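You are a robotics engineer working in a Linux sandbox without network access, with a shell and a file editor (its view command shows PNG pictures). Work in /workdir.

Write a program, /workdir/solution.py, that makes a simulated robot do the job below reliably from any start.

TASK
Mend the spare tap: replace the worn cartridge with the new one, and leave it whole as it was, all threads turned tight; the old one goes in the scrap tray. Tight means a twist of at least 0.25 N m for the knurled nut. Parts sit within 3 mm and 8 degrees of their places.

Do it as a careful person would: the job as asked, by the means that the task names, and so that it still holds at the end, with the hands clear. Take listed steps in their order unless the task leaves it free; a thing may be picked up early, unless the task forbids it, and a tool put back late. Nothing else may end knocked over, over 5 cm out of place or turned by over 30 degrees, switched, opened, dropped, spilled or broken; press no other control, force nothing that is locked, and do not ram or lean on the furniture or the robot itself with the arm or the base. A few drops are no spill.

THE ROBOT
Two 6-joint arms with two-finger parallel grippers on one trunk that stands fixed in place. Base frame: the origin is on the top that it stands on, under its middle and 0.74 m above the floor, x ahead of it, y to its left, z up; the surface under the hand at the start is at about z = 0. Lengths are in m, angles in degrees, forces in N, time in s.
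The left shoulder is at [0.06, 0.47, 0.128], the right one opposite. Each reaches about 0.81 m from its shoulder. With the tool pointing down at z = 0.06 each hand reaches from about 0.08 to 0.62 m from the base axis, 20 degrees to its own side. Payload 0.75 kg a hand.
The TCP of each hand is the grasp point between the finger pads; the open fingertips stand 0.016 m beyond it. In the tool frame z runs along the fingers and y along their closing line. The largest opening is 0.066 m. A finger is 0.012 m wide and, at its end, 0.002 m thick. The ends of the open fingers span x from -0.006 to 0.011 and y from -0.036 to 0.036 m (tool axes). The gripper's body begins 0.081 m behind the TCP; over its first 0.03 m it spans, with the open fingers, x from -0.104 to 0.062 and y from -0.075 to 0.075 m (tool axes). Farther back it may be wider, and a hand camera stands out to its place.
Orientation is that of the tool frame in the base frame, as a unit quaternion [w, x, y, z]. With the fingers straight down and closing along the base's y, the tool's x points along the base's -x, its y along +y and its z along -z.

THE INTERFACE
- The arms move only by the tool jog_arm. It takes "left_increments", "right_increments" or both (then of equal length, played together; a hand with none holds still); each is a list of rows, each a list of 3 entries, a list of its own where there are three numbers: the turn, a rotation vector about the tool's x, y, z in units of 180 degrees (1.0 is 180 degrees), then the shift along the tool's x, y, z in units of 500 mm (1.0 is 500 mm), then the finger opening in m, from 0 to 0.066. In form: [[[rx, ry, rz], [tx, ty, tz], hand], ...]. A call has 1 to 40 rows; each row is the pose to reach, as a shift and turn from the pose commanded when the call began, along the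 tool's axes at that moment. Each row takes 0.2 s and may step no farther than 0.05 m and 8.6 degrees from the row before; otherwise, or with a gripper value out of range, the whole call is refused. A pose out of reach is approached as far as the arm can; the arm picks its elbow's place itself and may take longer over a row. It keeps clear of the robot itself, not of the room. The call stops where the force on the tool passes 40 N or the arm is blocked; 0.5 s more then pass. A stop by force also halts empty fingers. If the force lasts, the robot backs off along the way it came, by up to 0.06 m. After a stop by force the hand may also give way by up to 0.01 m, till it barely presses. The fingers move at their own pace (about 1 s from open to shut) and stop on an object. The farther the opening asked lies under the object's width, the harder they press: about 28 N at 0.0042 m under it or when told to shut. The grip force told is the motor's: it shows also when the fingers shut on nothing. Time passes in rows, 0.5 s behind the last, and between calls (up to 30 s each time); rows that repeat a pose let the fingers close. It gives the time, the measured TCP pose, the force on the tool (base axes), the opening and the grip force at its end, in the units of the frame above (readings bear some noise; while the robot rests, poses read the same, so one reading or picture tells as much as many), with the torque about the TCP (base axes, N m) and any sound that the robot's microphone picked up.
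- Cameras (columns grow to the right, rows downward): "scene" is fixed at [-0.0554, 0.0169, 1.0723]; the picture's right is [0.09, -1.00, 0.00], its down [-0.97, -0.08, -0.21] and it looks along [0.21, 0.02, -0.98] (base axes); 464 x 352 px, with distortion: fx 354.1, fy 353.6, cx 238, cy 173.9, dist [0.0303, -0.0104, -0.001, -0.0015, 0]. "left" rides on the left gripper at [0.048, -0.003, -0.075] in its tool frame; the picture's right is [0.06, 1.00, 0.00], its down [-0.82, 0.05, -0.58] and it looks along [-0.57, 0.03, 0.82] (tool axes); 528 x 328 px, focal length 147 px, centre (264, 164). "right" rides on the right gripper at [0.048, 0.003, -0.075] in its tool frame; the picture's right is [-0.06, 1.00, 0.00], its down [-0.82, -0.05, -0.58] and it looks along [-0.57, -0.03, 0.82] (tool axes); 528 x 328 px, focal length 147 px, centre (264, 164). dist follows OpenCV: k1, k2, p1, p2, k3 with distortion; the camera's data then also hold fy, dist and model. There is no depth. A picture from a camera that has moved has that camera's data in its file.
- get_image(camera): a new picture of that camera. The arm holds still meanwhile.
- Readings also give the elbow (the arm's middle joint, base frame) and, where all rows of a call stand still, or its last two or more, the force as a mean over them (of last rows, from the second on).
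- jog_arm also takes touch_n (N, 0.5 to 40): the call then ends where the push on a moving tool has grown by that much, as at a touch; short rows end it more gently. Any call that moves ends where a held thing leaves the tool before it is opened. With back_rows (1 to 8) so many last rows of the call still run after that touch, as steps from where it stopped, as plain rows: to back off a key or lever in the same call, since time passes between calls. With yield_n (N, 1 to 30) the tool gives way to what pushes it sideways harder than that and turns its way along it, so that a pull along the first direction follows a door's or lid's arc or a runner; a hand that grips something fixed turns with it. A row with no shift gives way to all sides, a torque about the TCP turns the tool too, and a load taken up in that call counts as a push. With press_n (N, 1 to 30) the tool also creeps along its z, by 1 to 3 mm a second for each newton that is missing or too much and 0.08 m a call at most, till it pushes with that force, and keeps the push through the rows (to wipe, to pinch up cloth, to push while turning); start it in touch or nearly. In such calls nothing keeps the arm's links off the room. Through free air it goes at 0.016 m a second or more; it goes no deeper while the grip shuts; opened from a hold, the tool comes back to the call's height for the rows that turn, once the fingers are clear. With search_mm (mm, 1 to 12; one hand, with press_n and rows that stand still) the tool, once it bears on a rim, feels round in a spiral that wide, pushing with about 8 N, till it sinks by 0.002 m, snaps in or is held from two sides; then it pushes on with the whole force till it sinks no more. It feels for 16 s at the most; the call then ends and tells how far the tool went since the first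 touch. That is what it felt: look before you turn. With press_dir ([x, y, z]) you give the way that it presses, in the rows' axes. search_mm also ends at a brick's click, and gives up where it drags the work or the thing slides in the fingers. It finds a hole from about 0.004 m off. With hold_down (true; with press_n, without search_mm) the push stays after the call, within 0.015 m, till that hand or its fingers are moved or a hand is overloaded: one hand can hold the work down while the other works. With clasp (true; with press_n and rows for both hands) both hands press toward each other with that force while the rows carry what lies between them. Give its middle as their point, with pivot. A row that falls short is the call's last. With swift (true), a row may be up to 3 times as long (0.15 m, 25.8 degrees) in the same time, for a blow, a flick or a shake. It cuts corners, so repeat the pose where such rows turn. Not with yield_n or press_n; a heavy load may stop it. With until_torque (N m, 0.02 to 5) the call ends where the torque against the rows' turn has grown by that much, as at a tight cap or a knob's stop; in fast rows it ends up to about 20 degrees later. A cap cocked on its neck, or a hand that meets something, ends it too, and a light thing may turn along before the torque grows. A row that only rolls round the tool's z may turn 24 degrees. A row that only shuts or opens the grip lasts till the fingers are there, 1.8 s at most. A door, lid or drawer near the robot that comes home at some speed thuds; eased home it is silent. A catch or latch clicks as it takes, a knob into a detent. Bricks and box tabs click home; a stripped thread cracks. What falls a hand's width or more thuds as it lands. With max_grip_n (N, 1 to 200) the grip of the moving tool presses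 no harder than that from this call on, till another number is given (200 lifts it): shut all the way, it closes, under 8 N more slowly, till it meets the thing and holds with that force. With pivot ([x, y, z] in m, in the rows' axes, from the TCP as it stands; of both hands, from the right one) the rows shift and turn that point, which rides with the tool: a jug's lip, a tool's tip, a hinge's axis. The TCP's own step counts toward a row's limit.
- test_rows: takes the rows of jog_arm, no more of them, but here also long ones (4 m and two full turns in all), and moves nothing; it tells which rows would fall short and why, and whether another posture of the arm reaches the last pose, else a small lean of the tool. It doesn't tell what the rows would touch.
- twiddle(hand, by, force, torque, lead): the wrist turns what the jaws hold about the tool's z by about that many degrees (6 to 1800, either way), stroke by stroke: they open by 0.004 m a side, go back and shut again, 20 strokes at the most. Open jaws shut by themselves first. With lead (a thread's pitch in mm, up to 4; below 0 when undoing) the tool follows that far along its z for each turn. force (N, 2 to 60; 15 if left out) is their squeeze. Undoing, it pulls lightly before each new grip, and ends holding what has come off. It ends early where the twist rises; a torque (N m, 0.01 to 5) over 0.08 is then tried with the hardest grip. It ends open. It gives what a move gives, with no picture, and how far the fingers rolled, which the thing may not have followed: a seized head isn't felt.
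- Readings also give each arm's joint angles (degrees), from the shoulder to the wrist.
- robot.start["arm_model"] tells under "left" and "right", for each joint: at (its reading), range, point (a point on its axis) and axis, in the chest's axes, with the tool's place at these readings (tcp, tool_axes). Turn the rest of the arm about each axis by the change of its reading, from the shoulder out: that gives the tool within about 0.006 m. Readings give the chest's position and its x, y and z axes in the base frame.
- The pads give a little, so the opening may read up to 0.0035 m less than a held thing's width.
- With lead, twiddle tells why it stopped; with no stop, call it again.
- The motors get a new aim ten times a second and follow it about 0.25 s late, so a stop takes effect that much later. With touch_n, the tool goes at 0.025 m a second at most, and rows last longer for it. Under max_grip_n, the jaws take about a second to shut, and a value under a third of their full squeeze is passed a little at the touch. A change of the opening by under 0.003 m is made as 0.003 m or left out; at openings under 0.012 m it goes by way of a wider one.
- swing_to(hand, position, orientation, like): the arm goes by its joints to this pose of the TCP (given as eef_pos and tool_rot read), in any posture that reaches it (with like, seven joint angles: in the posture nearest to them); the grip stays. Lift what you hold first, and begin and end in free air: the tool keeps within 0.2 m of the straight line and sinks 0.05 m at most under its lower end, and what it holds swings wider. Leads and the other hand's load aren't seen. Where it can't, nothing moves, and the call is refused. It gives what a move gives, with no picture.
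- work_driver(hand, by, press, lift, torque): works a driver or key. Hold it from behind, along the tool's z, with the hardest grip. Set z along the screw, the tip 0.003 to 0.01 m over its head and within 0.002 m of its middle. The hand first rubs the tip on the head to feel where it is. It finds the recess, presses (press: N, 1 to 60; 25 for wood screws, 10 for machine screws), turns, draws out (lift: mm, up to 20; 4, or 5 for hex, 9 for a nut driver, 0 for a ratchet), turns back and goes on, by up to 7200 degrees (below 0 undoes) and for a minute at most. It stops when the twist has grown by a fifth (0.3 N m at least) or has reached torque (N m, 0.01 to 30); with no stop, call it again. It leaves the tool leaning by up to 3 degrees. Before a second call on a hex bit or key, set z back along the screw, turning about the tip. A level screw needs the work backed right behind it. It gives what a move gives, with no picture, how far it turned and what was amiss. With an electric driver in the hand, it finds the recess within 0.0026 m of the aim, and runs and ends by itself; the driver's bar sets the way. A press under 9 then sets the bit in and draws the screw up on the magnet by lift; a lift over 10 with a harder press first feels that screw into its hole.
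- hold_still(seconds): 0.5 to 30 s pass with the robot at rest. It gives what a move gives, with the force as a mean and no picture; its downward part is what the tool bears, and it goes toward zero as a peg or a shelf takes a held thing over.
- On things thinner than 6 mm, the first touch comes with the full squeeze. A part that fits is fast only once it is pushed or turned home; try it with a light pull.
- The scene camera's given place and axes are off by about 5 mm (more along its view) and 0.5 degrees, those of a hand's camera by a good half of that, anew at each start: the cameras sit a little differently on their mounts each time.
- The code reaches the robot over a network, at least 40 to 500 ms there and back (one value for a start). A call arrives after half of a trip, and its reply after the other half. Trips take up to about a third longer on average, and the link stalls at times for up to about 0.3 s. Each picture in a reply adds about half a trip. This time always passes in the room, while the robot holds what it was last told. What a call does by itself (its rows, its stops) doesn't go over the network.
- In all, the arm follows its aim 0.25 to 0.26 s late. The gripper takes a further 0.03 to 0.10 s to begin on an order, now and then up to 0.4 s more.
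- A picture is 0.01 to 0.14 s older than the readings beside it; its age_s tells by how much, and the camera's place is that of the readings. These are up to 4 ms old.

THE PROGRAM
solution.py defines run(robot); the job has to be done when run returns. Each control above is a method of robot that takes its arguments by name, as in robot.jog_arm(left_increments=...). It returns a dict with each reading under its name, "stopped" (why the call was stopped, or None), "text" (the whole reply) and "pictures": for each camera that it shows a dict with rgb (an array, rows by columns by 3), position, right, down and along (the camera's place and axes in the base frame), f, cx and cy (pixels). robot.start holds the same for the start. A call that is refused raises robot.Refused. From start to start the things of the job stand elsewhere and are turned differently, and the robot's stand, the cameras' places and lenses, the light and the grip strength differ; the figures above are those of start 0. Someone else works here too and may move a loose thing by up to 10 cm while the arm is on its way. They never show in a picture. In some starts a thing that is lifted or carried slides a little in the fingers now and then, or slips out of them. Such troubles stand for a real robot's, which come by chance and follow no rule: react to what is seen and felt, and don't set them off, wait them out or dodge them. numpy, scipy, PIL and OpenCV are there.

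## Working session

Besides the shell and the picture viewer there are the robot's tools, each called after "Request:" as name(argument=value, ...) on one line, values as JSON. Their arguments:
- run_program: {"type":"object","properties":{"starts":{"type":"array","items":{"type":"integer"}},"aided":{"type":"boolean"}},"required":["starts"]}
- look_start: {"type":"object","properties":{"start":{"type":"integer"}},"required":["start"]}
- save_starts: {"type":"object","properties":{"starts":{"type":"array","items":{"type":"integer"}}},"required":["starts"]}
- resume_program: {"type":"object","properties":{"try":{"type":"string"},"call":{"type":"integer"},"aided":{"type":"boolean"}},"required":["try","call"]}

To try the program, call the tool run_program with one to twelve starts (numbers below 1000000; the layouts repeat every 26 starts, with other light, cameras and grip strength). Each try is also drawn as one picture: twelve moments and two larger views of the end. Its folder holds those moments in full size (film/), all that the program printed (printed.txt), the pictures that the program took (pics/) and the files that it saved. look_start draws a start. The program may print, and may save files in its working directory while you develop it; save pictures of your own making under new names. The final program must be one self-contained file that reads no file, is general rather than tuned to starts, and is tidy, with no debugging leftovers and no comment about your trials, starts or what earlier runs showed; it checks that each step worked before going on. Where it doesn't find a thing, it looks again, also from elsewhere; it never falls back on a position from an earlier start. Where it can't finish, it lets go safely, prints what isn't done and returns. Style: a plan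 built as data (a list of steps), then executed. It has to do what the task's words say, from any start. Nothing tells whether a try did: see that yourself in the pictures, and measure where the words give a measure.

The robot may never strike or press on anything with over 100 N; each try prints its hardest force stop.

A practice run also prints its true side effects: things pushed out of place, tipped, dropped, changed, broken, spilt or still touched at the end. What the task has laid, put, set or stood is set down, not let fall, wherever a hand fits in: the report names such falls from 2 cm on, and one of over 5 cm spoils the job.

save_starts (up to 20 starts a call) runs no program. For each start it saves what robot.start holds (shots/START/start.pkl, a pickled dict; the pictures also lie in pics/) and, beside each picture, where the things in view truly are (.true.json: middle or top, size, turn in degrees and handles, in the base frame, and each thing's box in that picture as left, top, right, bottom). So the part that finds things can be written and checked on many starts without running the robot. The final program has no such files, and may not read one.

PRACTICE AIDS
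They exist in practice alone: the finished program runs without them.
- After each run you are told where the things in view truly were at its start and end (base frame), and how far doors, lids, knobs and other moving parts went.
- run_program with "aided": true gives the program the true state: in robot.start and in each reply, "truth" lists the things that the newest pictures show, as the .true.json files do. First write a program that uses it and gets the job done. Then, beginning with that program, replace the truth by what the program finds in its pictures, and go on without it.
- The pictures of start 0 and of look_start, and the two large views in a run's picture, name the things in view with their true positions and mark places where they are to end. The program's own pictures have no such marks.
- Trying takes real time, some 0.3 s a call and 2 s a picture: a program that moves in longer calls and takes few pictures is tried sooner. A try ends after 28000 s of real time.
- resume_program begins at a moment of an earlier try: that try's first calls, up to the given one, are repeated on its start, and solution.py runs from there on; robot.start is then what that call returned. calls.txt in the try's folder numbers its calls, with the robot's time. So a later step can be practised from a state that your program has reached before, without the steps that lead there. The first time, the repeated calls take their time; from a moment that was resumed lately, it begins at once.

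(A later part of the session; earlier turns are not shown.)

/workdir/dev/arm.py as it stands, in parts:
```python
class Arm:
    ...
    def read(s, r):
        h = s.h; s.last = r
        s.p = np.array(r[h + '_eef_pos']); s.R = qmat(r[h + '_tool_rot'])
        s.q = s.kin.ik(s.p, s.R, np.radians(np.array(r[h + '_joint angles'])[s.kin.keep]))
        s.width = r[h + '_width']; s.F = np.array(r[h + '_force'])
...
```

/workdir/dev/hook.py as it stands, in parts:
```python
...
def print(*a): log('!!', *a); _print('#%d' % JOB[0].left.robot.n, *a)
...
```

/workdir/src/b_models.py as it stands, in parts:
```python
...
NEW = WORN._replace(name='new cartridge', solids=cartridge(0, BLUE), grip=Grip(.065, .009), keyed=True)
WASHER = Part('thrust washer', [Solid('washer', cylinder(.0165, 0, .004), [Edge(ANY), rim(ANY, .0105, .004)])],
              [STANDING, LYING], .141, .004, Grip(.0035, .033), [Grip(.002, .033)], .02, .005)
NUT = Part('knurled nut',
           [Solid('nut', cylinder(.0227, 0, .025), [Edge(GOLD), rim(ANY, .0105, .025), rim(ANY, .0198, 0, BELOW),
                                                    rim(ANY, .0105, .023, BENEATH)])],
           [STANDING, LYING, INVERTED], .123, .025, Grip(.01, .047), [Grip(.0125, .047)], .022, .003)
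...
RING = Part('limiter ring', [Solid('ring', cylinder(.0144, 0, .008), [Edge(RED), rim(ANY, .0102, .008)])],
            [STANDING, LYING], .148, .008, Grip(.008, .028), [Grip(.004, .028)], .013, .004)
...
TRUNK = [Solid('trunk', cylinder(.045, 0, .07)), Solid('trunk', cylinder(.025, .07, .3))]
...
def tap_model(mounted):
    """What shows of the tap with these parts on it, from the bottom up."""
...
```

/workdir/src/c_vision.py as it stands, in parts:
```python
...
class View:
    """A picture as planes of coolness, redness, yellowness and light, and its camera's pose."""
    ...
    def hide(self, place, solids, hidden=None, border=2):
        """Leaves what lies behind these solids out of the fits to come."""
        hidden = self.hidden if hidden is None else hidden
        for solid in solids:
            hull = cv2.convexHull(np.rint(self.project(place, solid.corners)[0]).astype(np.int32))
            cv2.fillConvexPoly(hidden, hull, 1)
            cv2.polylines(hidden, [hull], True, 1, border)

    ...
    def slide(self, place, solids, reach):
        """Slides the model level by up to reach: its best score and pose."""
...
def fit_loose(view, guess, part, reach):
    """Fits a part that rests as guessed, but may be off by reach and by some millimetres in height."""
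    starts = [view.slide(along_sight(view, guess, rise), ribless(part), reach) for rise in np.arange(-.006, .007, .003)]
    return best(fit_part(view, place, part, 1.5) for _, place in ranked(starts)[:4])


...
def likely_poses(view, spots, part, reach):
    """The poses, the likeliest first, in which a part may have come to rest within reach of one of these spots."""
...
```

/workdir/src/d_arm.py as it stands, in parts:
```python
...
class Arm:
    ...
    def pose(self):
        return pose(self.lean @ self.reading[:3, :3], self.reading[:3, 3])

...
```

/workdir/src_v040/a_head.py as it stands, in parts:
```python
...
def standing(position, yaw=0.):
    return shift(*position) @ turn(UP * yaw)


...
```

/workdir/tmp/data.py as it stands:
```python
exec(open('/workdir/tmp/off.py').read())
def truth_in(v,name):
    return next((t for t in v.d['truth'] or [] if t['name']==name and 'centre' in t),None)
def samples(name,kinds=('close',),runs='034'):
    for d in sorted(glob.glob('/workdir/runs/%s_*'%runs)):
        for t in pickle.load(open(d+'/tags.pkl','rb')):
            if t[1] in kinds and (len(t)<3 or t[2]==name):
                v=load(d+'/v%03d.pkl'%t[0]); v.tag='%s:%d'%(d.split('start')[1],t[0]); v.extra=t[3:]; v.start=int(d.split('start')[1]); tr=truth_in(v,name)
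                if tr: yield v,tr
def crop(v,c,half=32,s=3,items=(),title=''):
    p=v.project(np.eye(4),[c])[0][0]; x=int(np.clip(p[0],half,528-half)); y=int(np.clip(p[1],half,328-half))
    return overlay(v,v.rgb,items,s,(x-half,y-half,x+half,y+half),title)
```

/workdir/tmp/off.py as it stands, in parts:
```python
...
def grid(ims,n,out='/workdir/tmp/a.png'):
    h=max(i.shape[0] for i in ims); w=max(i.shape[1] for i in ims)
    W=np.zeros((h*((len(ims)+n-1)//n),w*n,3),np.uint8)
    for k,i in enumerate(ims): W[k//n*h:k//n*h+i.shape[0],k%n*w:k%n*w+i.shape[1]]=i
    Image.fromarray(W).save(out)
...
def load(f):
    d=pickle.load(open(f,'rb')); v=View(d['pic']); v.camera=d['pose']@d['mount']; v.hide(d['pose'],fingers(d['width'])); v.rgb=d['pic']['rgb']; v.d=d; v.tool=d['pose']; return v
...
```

Request:
run_program(starts=[130,131,132,133,134,135,136,137,138,139,140,141])

```text
start 130: the program ran to its end; ended at 1161 s after 958 calls; force stops 0; side effects: none; picture: runs/040_start130/film.png
truly, at the start (base frame, m): spare tap middle [0.225, -0.034, 0.067], turned -106.0 degrees; new cartridge middle [0.124, 0.138, 0.041], turned -79.0 degrees; mixer handle middle [0.224, -0.034, 0.177], turned -106.0 degrees; dome cover middle [0.254, -0.043, 0.139], turned -106.0 degrees; scrap tray top [0.131, -0.227, 0.004], turned -89.0 degrees; scrap tray middle [0.131, -0.227, 0.013], turned -89.0 degrees; leaflet middle [0.457, 0.027, 0.133], turned -86.0 degrees; parts tray middle [0.158, 0.206, 0.006], turned -79.0 degrees
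truly, at the end (base frame, m): spare tap middle [0.226, -0.035, 0.067], turned -107.0 degrees; new cartridge middle [0.253, -0.043, 0.144], turned -108.0 degrees; thrust washer middle [0.254, -0.044, 0.143], turned -32.0 degrees; mixer handle middle [0.225, -0.034, 0.177], turned -108.0 degrees; dome cover middle [0.254, -0.044, 0.139], turned -106.0 degrees; worn cartridge middle [0.129, -0.216, 0.041], turned -96.0 degrees; scrap tray top [0.131, -0.227, 0.004], turned -89.0 degrees; napkin middle [0.372, -0.533, 0.027], its own corners [[0.411, -0.531, 0.006], [0.45, -0.594, 0.025], [0.287, -0.662, 0.007], [0.294, -0.414, 0.044]], 36% lying open; linen basket middle [0.37, -0.555, 0.033], turned -90.0 degrees; parts tray middle [0.158, 0.206, 0.006], turned -79.0 degrees; scrap tray middle [0.131, -0.227, 0.013], turned -89.0 degrees; leaflet middle [0.457, 0.027, 0.133], turned -86.0 degrees
put on the knurled nut: the knurled nut was hemmed in
The tap is mended.

start 131: the program ran to its end; ended at 997 s after 815 calls; force stops 0; side effects: none; picture: runs/040_start131/film.png
truly, at the start (base frame, m): spare tap middle [0.207, -0.062, 0.067], turned -105.0 degrees; new cartridge middle [0.128, 0.138, 0.041], turned -76.0 degrees; mixer handle middle [0.205, -0.062, 0.177], turned -105.0 degrees; dome cover middle [0.235, -0.07, 0.139], turned -105.0 degrees; scrap tray top [0.175, -0.256, 0.004], turned -83.0 degrees; scrap tray middle [0.175, -0.256, 0.013], turned -83.0 degrees; leaflet middle [0.449, -0.065, 0.133], turned -85.0 degrees; napkin middle [0.373, -0.583, 0.027], its own corners [[0.411, -0.581, 0.006], [0.45, -0.644, 0.025], [0.287, -0.712, 0.007], [0.294, -0.464, 0.044]], 36% lying open
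truly, at the end (base frame, m): spare tap middle [0.208, -0.064, 0.067], turned -107.0 degrees; new cartridge middle [0.235, -0.072, 0.144], turned -106.0 degrees; thrust washer middle [0.235, -0.072, 0.143], turned -108.0 degrees; mixer handle middle [0.206, -0.064, 0.177], turned -106.0 degrees; dome cover middle [0.236, -0.072, 0.139], turned -76.0 degrees; worn cartridge middle [0.176, -0.251, 0.041], turned -108.0 degrees; scrap tray top [0.175, -0.256, 0.004], turned -83.0 degrees; napkin middle [0.373, -0.583, 0.027], its own corners [[0.411, -0.581, 0.006], [0.45, -0.644, 0.025], [0.287, -0.712, 0.007], [0.294, -0.464, 0.044]], 36% lying open; scrap tray middle [0.175, -0.256, 0.013], turned -83.0 degrees; linen basket middle [0.37, -0.605, 0.033], turned -90.0 degrees; parts tray middle [0.159, 0.207, 0.006], turned -76.0 degrees; leaflet middle [0.449, -0.065, 0.133], turned -85.0 degrees
The tap is mended.

start 132: the program ran to its end; ended at 922 s after 847 calls; force stops 0; side effects: none; picture: runs/040_start132/film.png
truly, at the start (base frame, m): spare tap middle [0.164, 0.009, 0.067], turned -89.0 degrees; new cartridge middle [0.077, 0.242, 0.041], turned -112.0 degrees; mixer handle middle [0.163, 0.009, 0.177], turned -89.0 degrees; dome cover middle [0.194, 0.01, 0.139], turned -89.0 degrees; scrap tray top [0.123, -0.176, 0.004], turned -91.0 degrees; leaflet middle [0.454, 0.023, 0.133], turned -88.0 degrees; scrap tray middle [0.123, -0.176, 0.013], turned -91.0 degrees; parts tray middle [0.142, 0.28, 0.006], turned -112.0 degrees; napkin middle [0.373, -0.483, 0.027], its own corners [[0.411, -0.481, 0.006], [0.45, -0.544, 0.025], [0.287, -0.612, 0.007], [0.294, -0.364, 0.044]], 36% lying open; linen basket middle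 [0.37, -0.505, 0.033], turned -90.0 degrees
truly, at the end (base frame, m): spare tap middle [0.164, 0.009, 0.067], turned -89.0 degrees; mixer handle middle [0.163, 0.009, 0.177], turned -89.0 degrees; dome cover middle [0.194, 0.01, 0.139], turned -89.0 degrees; worn cartridge middle [0.118, -0.176, 0.041], turned -89.0 degrees; scrap tray top [0.123, -0.176, 0.004], turned -91.0 degrees; napkin middle [0.373, -0.483, 0.027], its own corners [[0.411, -0.481, 0.006], [0.45, -0.544, 0.025], [0.287, -0.612, 0.007], [0.294, -0.364, 0.044]], 36% lying open; linen basket middle [0.37, -0.505, 0.033], turned -90.0 degrees; parts tray middle [0.142, 0.28, 0.006], turned -112.0 degrees; scrap tray middle [0.123, -0.176, 0.013], turned -91.0 degrees; leaflet middle [0.454, 0.023, 0.133], turned -88.0 degrees
put on the thrust washer: the thrust washer has left the fingers
The tap is mended.

start 133: the program ran to its end; ended at 1606 s after 1249 calls; force stops 0; side effects: none; picture: runs/040_start133/film.png
truly, at the start (base frame, m): spare tap middle [0.2, -0.022, 0.067], turned -71.0 degrees; new cartridge middle [0.101, 0.158, 0.041], turned -96.0 degrees; mixer handle middle [0.199, -0.023, 0.177], turned -70.0 degrees; dome cover middle [0.228, -0.013, 0.139], turned -71.0 degrees; scrap tray top [0.139, -0.219, 0.004], turned -101.0 degrees; leaflet middle [0.444, -0.019, 0.133], turned -91.0 degrees; scrap tray middle [0.139, -0.219, 0.013], turned -101.0 degrees; parts tray middle [0.153, 0.213, 0.006], turned -96.0 degrees
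truly, at the end (base frame, m): spare tap middle [0.201, -0.023, 0.067], turned -72.0 degrees; new cartridge middle [0.229, -0.014, 0.144], turned -74.0 degrees; limiter ring middle [0.096, -0.036, 0.004], turned -89.0 degrees; mixer handle middle [0.316, -0.306, 0.012], turned -91.0 degrees; knurled nut middle [0.229, -0.014, 0.135], turned -87.0 degrees; dome cover middle [0.276, -0.165, 0.024], turned -88.0 degrees; worn cartridge middle [0.143, -0.23, 0.041], turned -73.0 degrees; scrap tray top [0.14, -0.219, 0.004], turned -102.0 degrees; napkin middle [0.373, -0.533, 0.027], its own corners [[0.411, -0.531, 0.006], [0.45, -0.594, 0.025], [0.287, -0.662, 0.007], [0.294, -0.414, 0.044]], 36% lying open; linen basket middle [0.37, -0.555, 0.033], turned -90.0 degrees; parts tray middle [0.153, 0.213, 0.006], turned -96.0 degrees; scrap tray middle [0.14, -0.219, 0.013], turned -102.0 degrees; leaflet middle [0.444, -0.019, 0.133], turned -91.0 degrees
put on the limiter ring: the limiter ring is not as it seemed
put on the limiter ring: the limiter ring is not as it seemed
put on the limiter ring: the limiter ring is not as it seemed
put on the limiter ring: the fingers did not get the limiter ring
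put on the limiter ring: the limiter ring was hemmed in
put on the limiter ring: the limiter ring is not as it seemed
put on the limiter ring: the fingers met something on their way to the limiter ring
put on the limiter ring: the fingers did not get the limiter ring
put on the limiter ring: there is no way to take the limiter ring
put on the limiter ring: there is no way to take the limiter ring
put on the limiter ring: the limiter ring is not to be seen
put on the limiter ring: the limiter ring is not as it seemed
Not done: put on the limiter ring; put on the dome cover; push the dome cover home; put on the mixer handle

start 134: the program ran to its end; ended at 1128 s after 988 calls; force stops 0; side effects: none; picture: runs/040_start134/film.png
truly, at the start (base frame, m): spare tap middle [0.209, -0.002, 0.067], turned -54.0 degrees; new cartridge middle [0.14, 0.179, 0.041], turned -84.0 degrees; mixer handle middle [0.208, -0.003, 0.177], turned -54.0 degrees; dome cover middle [0.233, 0.016, 0.139], turned -54.0 degrees; scrap tray top [0.122, -0.23, 0.004], turned -83.0 degrees; leaflet middle [0.456, -0.025, 0.133], turned -87.0 degrees; scrap tray middle [0.122, -0.23, 0.013], turned -83.0 degrees; parts tray middle [0.179, 0.244, 0.006], turned -84.0 degrees
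truly, at the end (base frame, m): spare tap middle [0.201, 0.001, 0.067], turned -58.0 degrees; mixer handle middle [0.2, 0.001, 0.177], turned -60.0 degrees; dome cover middle [0.226, 0.017, 0.139], turned -59.0 degrees; worn cartridge middle [0.112, -0.226, 0.041], turned -50.0 degrees; scrap tray top [0.122, -0.23, 0.004], turned -83.0 degrees; napkin middle [0.373, -0.533, 0.027], its own corners [[0.411, -0.531, 0.006], [0.45, -0.594, 0.025], [0.287, -0.662, 0.007], [0.294, -0.414, 0.044]], 36% lying open; linen basket middle [0.37, -0.555, 0.033], turned -90.0 degrees; parts tray middle [0.185, 0.248, 0.006], turned -84.0 degrees; scrap tray middle [0.122, -0.23, 0.013], turned -83.0 degrees; leaflet middle [0.456, -0.025, 0.133], turned -87.0 degrees
put on the thrust washer: the thrust washer has left the fingers
put on the thrust washer: the fingers met something on their way to the thrust washer
put on the thrust washer: the fingers did not get the thrust washer
put on the thrust washer: the thrust washer is not as it seemed
put on the thrust washer: the thrust washer was hemmed in
put on the thrust washer: the thrust washer is not as it seemed
The tap is mended.

start 135: the program ran to its end; ended at 886 s after 792 calls; force stops 0; side effects: none; picture: runs/040_start135/film.png
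truly, at the start (base frame, m): spare tap middle [0.201, 0.019, 0.067], turned -80.0 degrees; new cartridge middle [0.105, 0.187, 0.041], turned -99.0 degrees; mixer handle middle [0.2, 0.019, 0.177], turned -80.0 degrees; dome cover middle [0.23, 0.025, 0.139], turned -80.0 degrees; scrap tray top [0.123, -0.229, 0.004], turned -100.0 degrees; leaflet middle [0.429, 0.024, 0.133], turned -93.0 degrees; scrap tray middle [0.123, -0.229, 0.013], turned -100.0 degrees; parts tray middle [0.16, 0.239, 0.006], turned -99.0 degrees
truly, at the end (base frame, m): spare tap middle [0.203, 0.021, 0.067], turned -77.0 degrees; mixer handle middle [0.202, 0.019, 0.177], turned -74.0 degrees; dome cover middle [0.232, 0.027, 0.139], turned 73.0 degrees; worn cartridge middle [0.118, -0.218, 0.041], turned -71.0 degrees; napkin middle [0.373, -0.533, 0.027], its own corners [[0.411, -0.531, 0.006], [0.45, -0.594, 0.025], [0.287, -0.662, 0.007], [0.294, -0.414, 0.044]], 36% lying open; linen basket middle [0.37, -0.555, 0.033], turned -90.0 degrees; parts tray middle [0.16, 0.239, 0.006], turned -99.0 degrees; scrap tray middle [0.123, -0.229, 0.013], turned -100.0 degrees; leaflet middle [0.429, 0.024, 0.133], turned -93.0 degrees
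The tap is mended.

start 136: the program ran to its end; ended at 960 s after 795 calls; force stops 0; side effects: none; picture: runs/040_start136/film.png
truly, at the start (base frame, m): spare tap middle [0.163, 0.001, 0.067], turned -92.0 degrees; new cartridge middle [0.117, 0.164, 0.041], turned -97.0 degrees; mixer handle middle [0.162, 0.001, 0.177], turned -92.0 degrees; dome cover middle [0.193, 0.0, 0.139], turned -92.0 degrees; scrap tray top [0.179, -0.201, 0.004], turned -83.0 degrees; leaflet middle [0.456, 0.024, 0.133], turned -96.0 degrees; scrap tray middle [0.179, -0.201, 0.013], turned -83.0 degrees; parts tray middle [0.17, 0.218, 0.006], turned -97.0 degrees
truly, at the end (base frame, m): spare tap middle [0.163, 0.001, 0.067], turned -92.0 degrees; new cartridge middle [0.191, 0.0, 0.144], turned -93.0 degrees; limiter ring middle [0.192, 0.0, 0.152], turned -93.0 degrees; mixer handle middle [0.161, 0.002, 0.177], turned -93.0 degrees; dome cover middle [0.193, 0.0, 0.139], turned -48.0 degrees; worn cartridge middle [0.179, -0.2, 0.041], turned -100.0 degrees; scrap tray top [0.179, -0.201, 0.004], turned -83.0 degrees; napkin middle [0.373, -0.533, 0.027], its own corners [[0.411, -0.531, 0.006], [0.45, -0.594, 0.025], [0.287, -0.662, 0.007], [0.294, -0.414, 0.044]], 36% lying open; linen basket middle [0.37, -0.555, 0.033], turned -90.0 degrees; parts tray middle [0.17, 0.218, 0.006], turned -97.0 degrees; scrap tray middle [0.179, -0.201, 0.013], turned -83.0 degrees; leaflet middle [0.456, 0.025, 0.133], turned -96.0 degrees
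The tap is mended.

start 137: the program ran to its end; ended at 917 s after 847 calls; force stops 0; side effects: none; picture: runs/040_start137/film.png
truly, at the start (base frame, m): spare tap middle [0.207, -0.017, 0.067], turned -63.0 degrees; new cartridge middle [0.113, 0.173, 0.041], turned -71.0 degrees; mixer handle middle [0.206, -0.018, 0.177], turned -63.0 degrees; dome cover middle [0.233, -0.003, 0.139], turned -63.0 degrees; scrap tray top [0.126, -0.221, 0.004], turned -89.0 degrees; leaflet middle [0.448, 0.003, 0.133], turned -89.0 degrees; scrap tray middle [0.126, -0.221, 0.013], turned -89.0 degrees; parts tray middle [0.137, 0.244, 0.006], turned -71.0 degrees; napkin middle [0.372, -0.533, 0.027], its own corners [[0.411, -0.531, 0.006], [0.45, -0.594, 0.025], [0.287, -0.662, 0.007], [0.294, -0.414, 0.044]], 36% lying open
truly, at the end (base frame, m): spare tap middle [0.207, -0.017, 0.067], turned -63.0 degrees; new cartridge middle [0.232, -0.004, 0.144], turned -65.0 degrees; thrust washer middle [0.234, -0.003, 0.143], turned -64.0 degrees; limiter ring middle [0.233, -0.004, 0.152], turned -63.0 degrees; mixer handle middle [0.206, -0.017, 0.177], turned -65.0 degrees; dome cover middle [0.233, -0.004, 0.139], turned -62.0 degrees; worn cartridge middle [0.124, -0.234, 0.041], turned -61.0 degrees; scrap tray top [0.126, -0.221, 0.004], turned -89.0 degrees; napkin middle [0.372, -0.533, 0.027], its own corners [[0.411, -0.531, 0.006], [0.45, -0.594, 0.025], [0.287, -0.662, 0.007], [0.294, -0.414, 0.044]], 36% lying open; linen basket middle [0.37, -0.555, 0.033], turned -90.0 degrees; parts tray middle [0.137, 0.244, 0.006], turned -71.0 degrees; scrap tray middle [0.126, -0.221, 0.013], turned -89.0 degrees
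put on the limiter ring: the limiter ring is not as it seemed
The tap is mended.

start 138: the program ran to its end; ended at 932 s after 819 calls; force stops 0; side effects: none; picture: runs/040_start138/film.png
truly, at the start (base frame, m): spare tap middle [0.176, 0.008, 0.067], turned -83.0 degrees; new cartridge middle [0.065, 0.188, 0.041], turned -108.0 degrees; mixer handle middle [0.175, 0.008, 0.177], turned -83.0 degrees; dome cover middle [0.206, 0.012, 0.139], turned -83.0 degrees; scrap tray top [0.156, -0.191, 0.004], turned -97.0 degrees; leaflet middle [0.437, 0.022, 0.133], turned -92.0 degrees; scrap tray middle [0.156, -0.191, 0.013], turned -97.0 degrees; parts tray middle [0.128, 0.231, 0.006], turned -108.0 degrees
truly, at the end (base frame, m): spare tap middle [0.176, 0.008, 0.067], turned -83.0 degrees; mixer handle middle [0.176, 0.009, 0.177], turned -84.0 degrees; dome cover middle [0.206, 0.012, 0.139], turned -108.0 degrees; worn cartridge middle [0.151, -0.203, 0.041], turned -87.0 degrees; scrap tray top [0.156, -0.191, 0.004], turned -97.0 degrees; napkin middle [0.373, -0.533, 0.027], its own corners [[0.411, -0.531, 0.006], [0.45, -0.594, 0.025], [0.287, -0.662, 0.007], [0.294, -0.414, 0.044]], 36% lying open; linen basket middle [0.37, -0.555, 0.033], turned -90.0 degrees; parts tray middle [0.128, 0.231, 0.006], turned -108.0 degrees; scrap tray middle [0.156, -0.191, 0.013], turned -97.0 degrees; leaflet middle [0.437, 0.022, 0.133], turned -92.0 degrees
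The tap is mended.

start 139: the program ran to its end; ended at 961 s after 804 calls; force stops 0; side effects: none; picture: runs/040_start139/film.png
truly, at the start (base frame, m): spare tap middle [0.199, -0.035, 0.067], turned -100.0 degrees; new cartridge middle [0.158, 0.152, 0.041], turned -65.0 degrees; mixer handle middle [0.198, -0.034, 0.177], turned -100.0 degrees; dome cover middle [0.228, -0.04, 0.139], turned -100.0 degrees; scrap tray top [0.171, -0.236, 0.004], turned -73.0 degrees; scrap tray middle [0.171, -0.236, 0.013], turned -73.0 degrees; napkin middle [0.372, -0.533, 0.027], its own corners [[0.411, -0.531, 0.006], [0.45, -0.594, 0.025], [0.287, -0.662, 0.007], [0.294, -0.414, 0.044]], 36% lying open; linen basket middle [0.37, -0.555, 0.033], turned -90.0 degrees; leaflet middle [0.45, -0.004, 0.133], turned -87.0 degrees; parts tray middle [0.175, 0.226, 0.006], turned -65.0 degrees
truly, at the end (base frame, m): spare tap middle [0.202, -0.036, 0.067], turned -102.0 degrees; new cartridge middle [0.229, -0.042, 0.144], turned -103.0 degrees; mixer handle middle [0.2, -0.036, 0.177], turned -101.0 degrees; dome cover middle [0.23, -0.043, 0.139], turned -102.0 degrees; worn cartridge middle [0.169, -0.229, 0.041], turned -102.0 degrees; scrap tray top [0.171, -0.236, 0.004], turned -73.0 degrees; napkin middle [0.372, -0.533, 0.027], its own corners [[0.411, -0.531, 0.006], [0.45, -0.594, 0.025], [0.287, -0.662, 0.007], [0.294, -0.414, 0.044]], 36% lying open; linen basket middle [0.37, -0.555, 0.033], turned -90.0 degrees; scrap tray middle [0.171, -0.236, 0.013], turned -73.0 degrees; parts tray middle [0.175, 0.226, 0.006], turned -65.0 degrees
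The tap is mended.

start 140: the program ran to its end; ended at 1149 s after 957 calls; force stops 0; side effects: none; picture: runs/040_start140/film.png
truly, at the start (base frame, m): spare tap middle [0.211, -0.009, 0.067], turned -113.0 degrees; new cartridge middle [0.071, 0.21, 0.041], turned -115.0 degrees; mixer handle middle [0.21, -0.008, 0.177], turned -113.0 degrees; dome cover middle [0.238, -0.02, 0.139], turned -113.0 degrees; scrap tray top [0.156, -0.22, 0.004], turned -105.0 degrees; leaflet middle [0.45, 0.011, 0.133], turned -88.0 degrees; scrap tray middle [0.156, -0.22, 0.013], turned -105.0 degrees; parts tray middle [0.138, 0.245, 0.006], turned -115.0 degrees
truly, at the end (base frame, m): spare tap middle [0.211, -0.009, 0.067], turned -114.0 degrees; new cartridge middle [0.237, -0.02, 0.144], turned -112.0 degrees; mixer handle middle [0.21, -0.008, 0.177], turned -114.0 degrees; dome cover middle [0.238, -0.021, 0.139], turned -70.0 degrees; worn cartridge middle [0.156, -0.222, 0.041], turned -116.0 degrees; scrap tray top [0.156, -0.22, 0.004], turned -105.0 degrees; napkin middle [0.372, -0.539, 0.023], its own corners [[0.411, -0.536, 0.006], [0.45, -0.599, 0.025], [0.286, -0.667, 0.006], [0.315, -0.516, 0.03]], 34% lying open; linen basket middle [0.37, -0.56, 0.033], turned -90.0 degrees; parts tray middle [0.138, 0.245, 0.006], turned -115.0 degrees; scrap tray middle [0.156, -0.22, 0.013], turned -105.0 degrees
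put on the mixer handle: the mixer handle has left the fingers
The tap is mended.

start 141: the program ran to its end; ended at 1038 s after 836 calls; force stops 0; side effects: none; picture: runs/040_start141/film.png
truly, at the start (base frame, m): spare tap middle [0.155, -0.048, 0.067], turned -92.0 degrees; new cartridge middle [0.062, 0.189, 0.041], turned -115.0 degrees; mixer handle middle [0.153, -0.048, 0.177], turned -92.0 degrees; dome cover middle [0.184, -0.049, 0.139], turned -92.0 degrees; scrap tray top [0.135, -0.236, 0.004], turned -63.0 degrees; scrap tray middle [0.135, -0.236, 0.013], turned -63.0 degrees; napkin middle [0.372, -0.533, 0.027], its own corners [[0.411, -0.531, 0.006], [0.45, -0.594, 0.025], [0.287, -0.662, 0.007], [0.294, -0.414, 0.044]], 36% lying open; leaflet middle [0.433, 0.019, 0.133], turned -101.0 degrees; linen basket middle [0.37, -0.555, 0.033], turned -90.0 degrees; parts tray middle [0.129, 0.224, 0.006], turned -115.0 degrees
truly, at the end (base frame, m): spare tap middle [0.155, -0.048, 0.067], turned -92.0 degrees; new cartridge middle [0.183, -0.049, 0.144], turned -93.0 degrees; mixer handle middle [0.153, -0.047, 0.177], turned -93.0 degrees; dome cover middle [0.184, -0.049, 0.139], turned -65.0 degrees; worn cartridge middle [0.137, -0.238, 0.041], turned -96.0 degrees; scrap tray top [0.135, -0.235, 0.004], turned -63.0 degrees; napkin middle [0.372, -0.533, 0.027], its own corners [[0.411, -0.531, 0.006], [0.45, -0.594, 0.025], [0.287, -0.662, 0.007], [0.294, -0.414, 0.044]], 36% lying open; linen basket middle [0.37, -0.555, 0.033], turned -90.0 degrees; scrap tray middle [0.135, -0.235, 0.013], turned -63.0 degrees; parts tray middle [0.129, 0.224, 0.006], turned -115.0 degrees; leaflet middle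 [0.433, 0.019, 0.133], turned -101.0 degrees
put on the knurled nut: the knurled nut has left the fingers
The tap is mended.
```

```bash
cd /workdir; ls runs/040_start133 runs/040_start133/film; ls runs/040_start133/pics | wc -l; ls runs/040_start133/pics | tail -8; cat runs/040_start134/printed.txt | tail -5; tail -3 runs/040_start133/calls.txt
```

```text
runs/040_start133:
calls.txt
film
film.png
pics
printed.txt
solution.py

runs/040_start133/film:
00_0s.png
01_49s.png
02_93s.png
03_148s.png
04_240s.png
05_371s.png
06_564s.png
07_698s.png
08_865s.png
09_1066s.png
10_1312s.png
11_1606s.png
434
986_left.json
986_left.png
991_right.json
991_right.png
994_right.json
994_right.png
998_right.json
998_right.png
put on the thrust washer: the fingers did not get the thrust washer
put on the thrust washer: the thrust washer is not as it seemed
put on the thrust washer: the thrust washer was hemmed in
put on the thrust washer: the thrust washer is not as it seemed
The tap is mended.
1247 1599.8 s get_image
1248 1605.1 s jog_arm
1249 1605.8 s jog_arm
```

View /workdir/runs/040_start133/film.png

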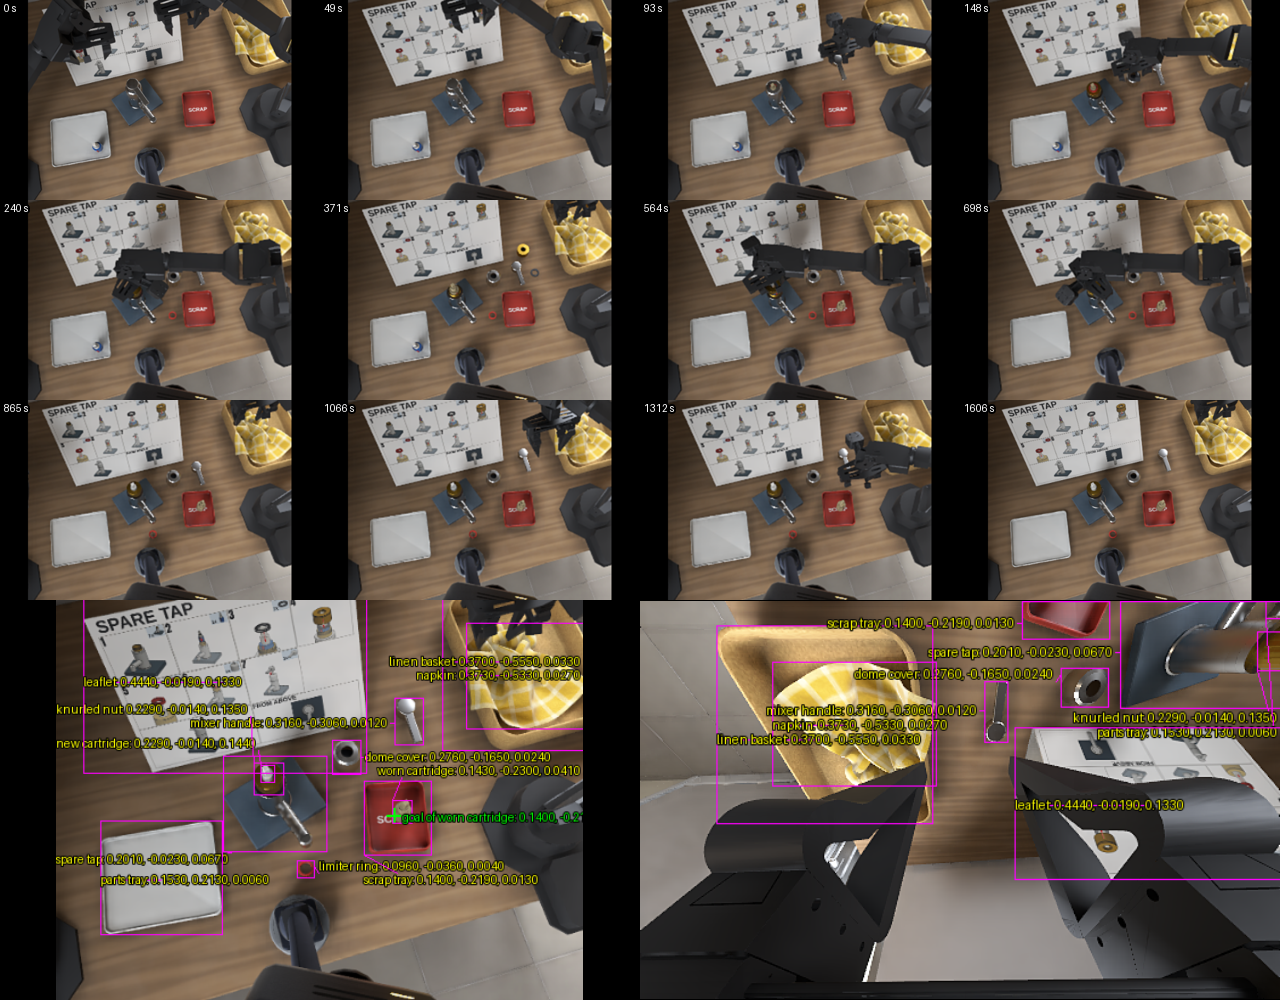

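View /workdir/runs/040_start134/film.png

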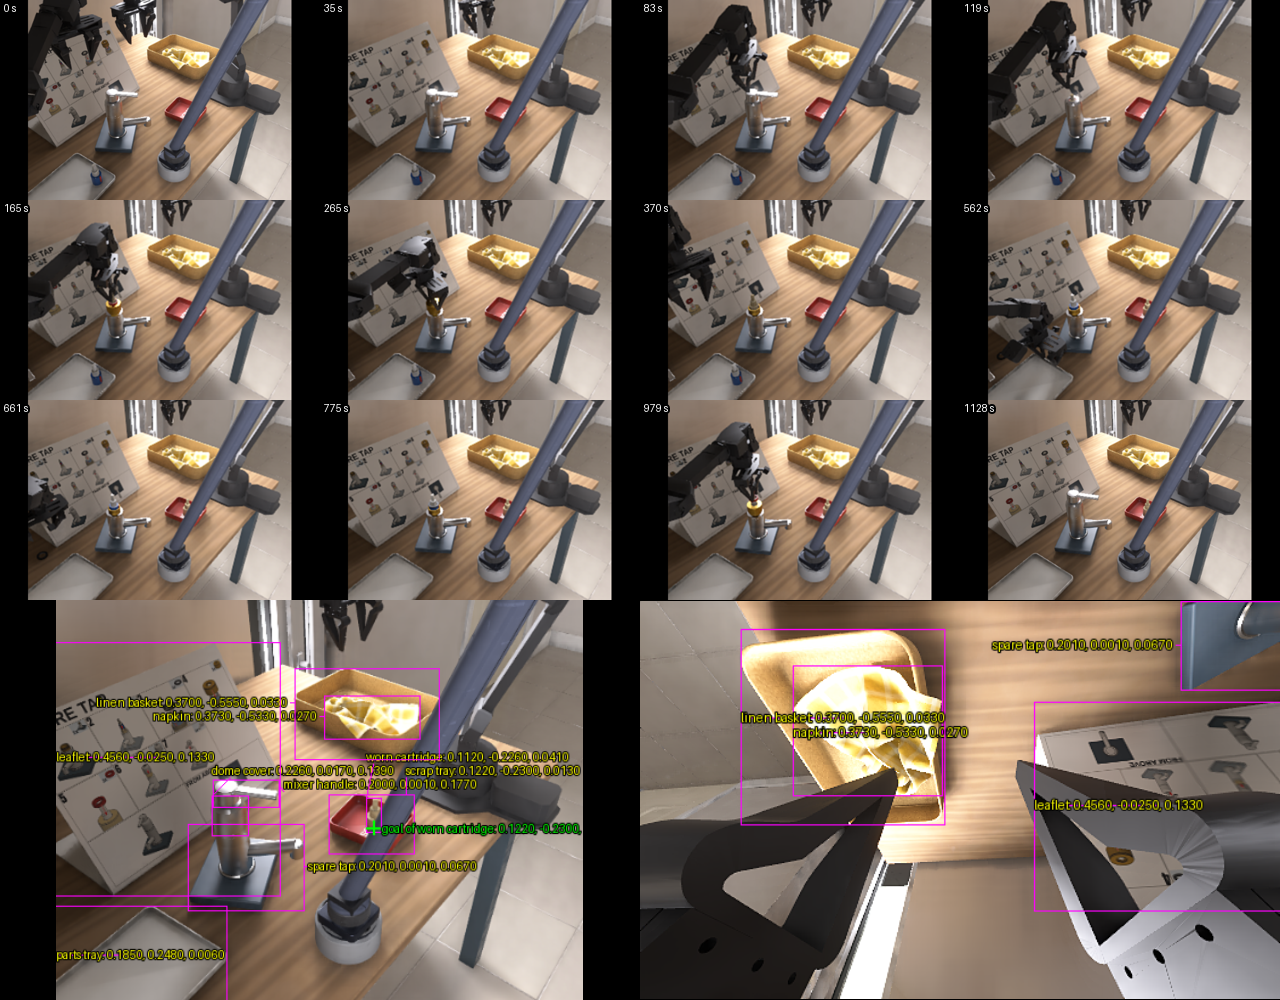

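```bash
cd /workdir; export OMP_NUM_THREADS=1 OPENBLAS_NUM_THREADS=1; cat runs/040_start133/pics/986_left.json; echo; cat > tmp/k9.py <<'E'
import json,glob,numpy as np,sys
fs=sorted(glob.glob('/workdir/runs/040_start133/pics/*.json'),key=lambda f:int(f.split('/')[-1].split('_')[0]))
for f in fs:
    n=int(f.split('/')[-1].split('_')[0])
    if not 620<n<900: continue
    j=json.load(open(f)); p=np.array(j['position']); a=np.array(j['along']); d=np.array(j['down']); z=.82*a-.58*d; tcp=p+.075*z+.048*(.57*a+.82*d)
    print(f.split('/')[-1][:-5],np.round(tcp*1000).astype(int),'pitch %.0f'%np.degrees(np.arccos(-z[2]/np.linalg.norm(z))),end=' | ')
E
python3 tmp/k9.py
```

```text
{"position": [0.3145, 0.0931, 0.3393], "right": [-0.0605, 0.9981, 0.0145], "down": [0.8193, 0.0414, 0.5718], "along": [0.5701, 0.0464, -0.8203], "f": 147.0, "cx": 264.0, "cy": 164.0, "age_s": 0.035}
647_right [ 138 -108  131] pitch 5 | 650_right [ 143 -107   60] pitch 4 | 653_right [ 141 -112  124] pitch 4 | 656_right [220 -99 275] pitch 28 | 659_right [ 303 -100  271] pitch 13 | 662_right [ 218 -303  273] pitch 27 | 665_right [114 -67 127] pitch 4 | 668_right [ 361 -100  270] pitch 0 | 672_right [ 298 -302  271] pitch 15 | 677_left [219 100 274] pitch 28 | 682_right [ 98 -64 123] pitch 22 | 685_right [ 88 -17  64] pitch 4 | 688_right [ 220 -100  271] pitch 29 | 694_left [219  98 274] pitch 28 | 699_right [ 97 -64 121] pitch 22 | 702_right [ 90 -16  58] pitch 4 | 705_right [220 -99 273] pitch 28 | 710_left [219  98 273] pitch 28 | 716_right [300 -99 271] pitch 14 | 721_left [300  98 274] pitch 14 | 726_right [ 360 -100  271] pitch 0 | 731_left [361  97 265] pitch 1 | 736_right [ 219 -298  271] pitch 28 | 739_right [121 -76 127] pitch 4 | 742_right [ 301 -301  272] pitch 15 | 748_left [219 299 274] pitch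 28 | 751_left [304 299 272] pitch 14 | 756_right [ 362 -299  275] pitch 0 | 761_left [361 299 275] pitch 0 | 766_right [ 175 -261  121] pitch 4 | 769_right [158  53 123] pitch 23 | 772_right [226  -2 228] pitch 3 | 795_right [ 218 -101  271] pitch 29 | 800_left [220  99 274] pitch 28 | 805_right [300 -98 271] pitch 14 | 810_left [301  97 264] pitch 15 | 815_right [ 358 -100  272] pitch 0 | 820_left [362  96 261] pitch 1 | 826_right [ 220 -299  270] pitch 28 | 829_right [120 -77 126] pitch 4 | 832_right [ 302 -300  274] pitch 14 | 837_left [222 299 272] pitch 28 | 840_left [303 300 273] pitch 14 | 845_right [ 361 -299  276] pitch 0 | 850_left [361 298 275] pitch 1 | 855_right [ 182 -282  123] pitch 5 | 858_right [ 171 -256  125] pitch 4 | 861_right [122 -35 127] pitch 4 | 864_right [ 57  36 240] pitch 4 | 867_right [228  -2 224] pitch 4 | 871_right [ 301 -258  128] pitch 5 | 874_right [ 309 -262   73] pitch 4 | 890_right [ 303 -262   18] pitch 4 | 894_right [ 355 -297   73] pitch 5 | 
```

```bash
cd /workdir; python3 - <<'E'
from PIL import Image, ImageDraw
import numpy as np
ns='647_right 650_right 653_right 656_right 665_right 677_left 682_right 685_right 702_right'.split()
W=Image.new('RGB',(528*3,250*3))
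for k,n in enumerate(ns):
    im=Image.open('runs/040_start133/pics/%s.png'%n).convert('RGB').crop((0,0,528,250)); im=Image.fromarray(((np.array(im)/255)**.7*255).astype('uint8')); ImageDraw.Draw(im).text((3,3),n,fill=(0,255,255)); W.paste(im,(k%3*528,k//3*250))
W.save('tmp/a.png')
E
```

```text
(no output)
```

View /workdir/tmp/a.png

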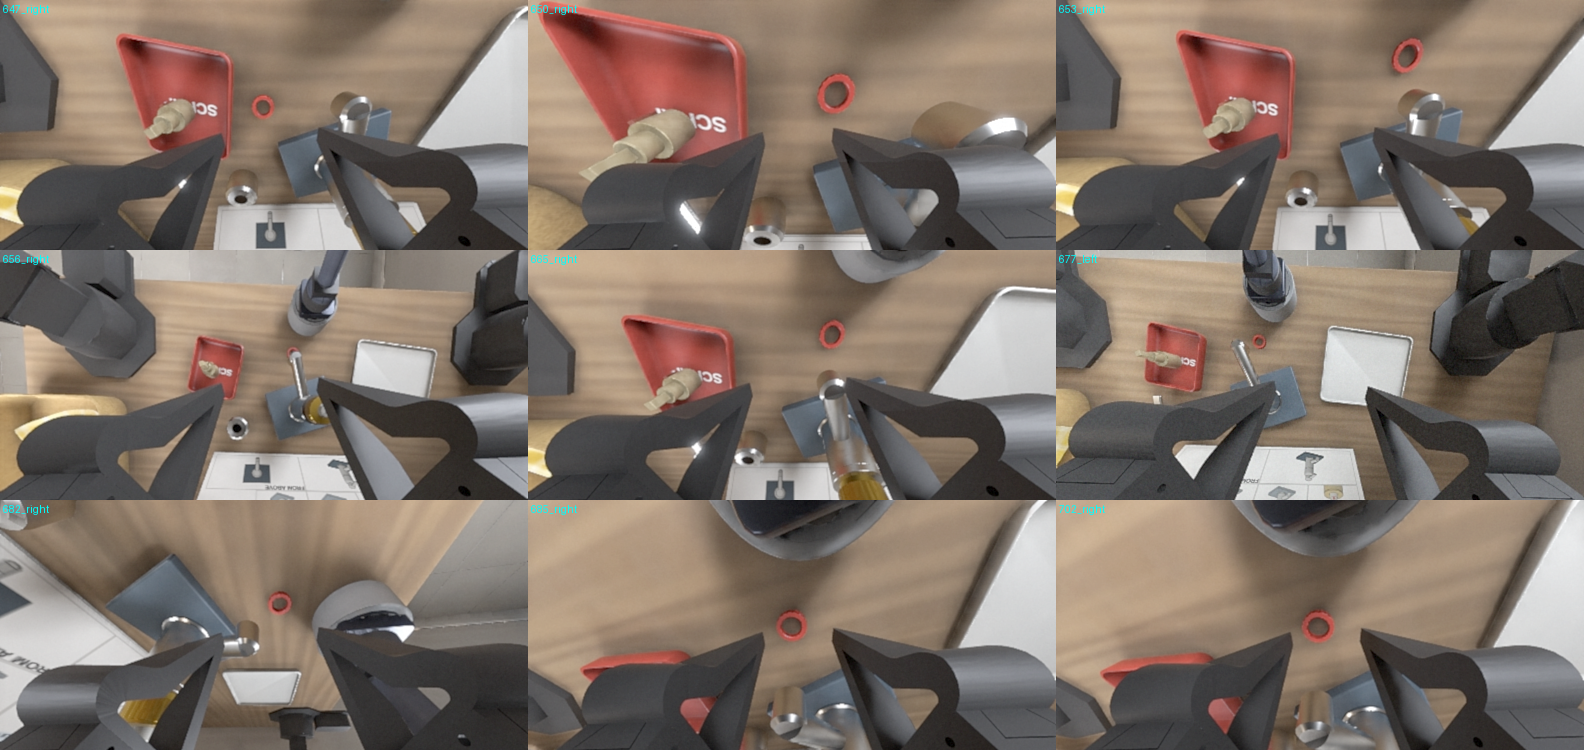

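```bash
cd /workdir; export OMP_NUM_THREADS=1 OPENBLAS_NUM_THREADS=1; cat tmp/jb.py | head -30; cat > tmp/k9.py <<'E'
exec(open('/workdir/tmp/off.py').read())
def pv(n):
    j=json.load(open('/workdir/runs/040_start133/pics/%s.json'%n)); j['rgb']=np.array(Image.open('/workdir/runs/040_start133/pics/%s.png'%n).convert('RGB')); v=View(j); v.rgb=j['rgb']; return v
tap=standing([.229,-.014,0],18); ims=[]
for n in '653_right 665_right 682_right 685_right 699_right 702_right'.split():
    v=pv(n); f=likely_poses(v,[np.array([.09,-.03,.002])],RING,.035)[0]
    things=[(np.eye(4),TRUNK),(tap,tap_model([NEW,WASHER,NUT]))]; out=[]
    for place,solids in things:
        g=v.slide(place,solids,.024); out.append('%.2f %s'%(g.support,(g.pose-place)[:2,3]*1000)); v.hide(g.pose if g.support>.33 else place,[s for s in solids if s.name!='plate'],border=3)
    print(n,'%.2f'%f.support,f.pose[:3,3]*1000,'masked %.2f'%fit_loose(v,f.pose,RING,.01).support,out)
    im=((v.rgb/255.)**.7*255); ims.append(np.where(v.hidden[...,None]>0,im*.6+[0,0,50],im).astype(np.uint8)[:250])
grid(ims,3)
E
python3 tmp/k9.py
```

```text
exec(open('/workdir/tmp/data.py').read())
import re
def leaflet_truth(s):
    S=start_truth(s); L=[p for k,p in S.items() if 'leaflet' in k][0]
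    y=(yaw_of(L)+90)%180-90
    return standing(L[:3,3],y)@shift(-.0965)
class Rob:
    Refused=KeyError
    def __init__(s,n): s.start=pickle.load(open('/workdir/shots/%d/start.pkl'%(n%26),'rb'))
def mkjob(d):
    s=int(d.split('start')[1]); job=Job(Rob(s)); log=open(d+'/log.txt').read()
    m=re.search(r'== step (\d+) at call (\d+): look for room[^\n]*\n(.*?)(== step|> see_tap)',log,re.S)
    ns=[int(x) for x in re.findall(r'#(\d+) look',m.group(3))][:2]
    for n in ns:
        v=load(d+'/v%03d.pkl'%n); job.tap=v.d['state']['tap']; job.main=getattr(job,v.d['state']['main'])
        v.hide(job.tap,tap_model(job.mounted)); job.bare|=v.wood()
    job.leaflet=leaflet_truth(s); job.s=s
    return job
def dirs():
    seen={}
    for d in sorted(glob.glob('/workdir/runs/03[034]_*')): seen[int(d.split('start')[1])%26]=d
    return [seen[k] for k in sorted(seen)]
def job_at(v,s):
    job=Job(Rob(s)); d=v.d['state']; N=dict(PARTS,loose=LOOSE_NUT)
    for k in 'tap leaflet places axes failures'.split(): setattr(job,k,d[k])
    job.mounted=[N[n] for n in d['mounted']]; job.main=getattr(job,d['main'])
    job.bare=np.unpackbits(d['bare'])[:TABLE[...,0].size].reshape(TABLE.shape[:2]).astype(bool); return job
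653_right 0.82 [104.02 -17.41   0.22] masked 0.84 ['0.00 [ 0.00  0.00]', '0.29 [ 12.18  19.94]']
665_right 0.70 [102.48 -14.97  -2.62] masked 0.71 ['0.00 [ 0.00  0.00]', '0.50 [ 12.83  16.68]']
682_right 0.89 [ 89.06 -29.33  16.88] masked 0.92 ['0.00 [ 0.00  0.00]', '0.41 [  2.09  16.70]']
685_right 0.75 [ 96.36 -17.55  -3.01] masked 0.00 ['0.00 [ 0.00  0.00]', '0.20 [-23.99 -23.99]']
699_right 0.87 [ 88.76 -29.18  16.46] masked 0.87 ['0.00 [ 0.00  0.00]', '0.41 [  2.07  17.63]']
702_right 0.84 [ 94.79 -17.33  -0.62] masked 0.00 ['0.00 [ 0.00  0.00]', '0.20 [-24.48 -24.48]']
```

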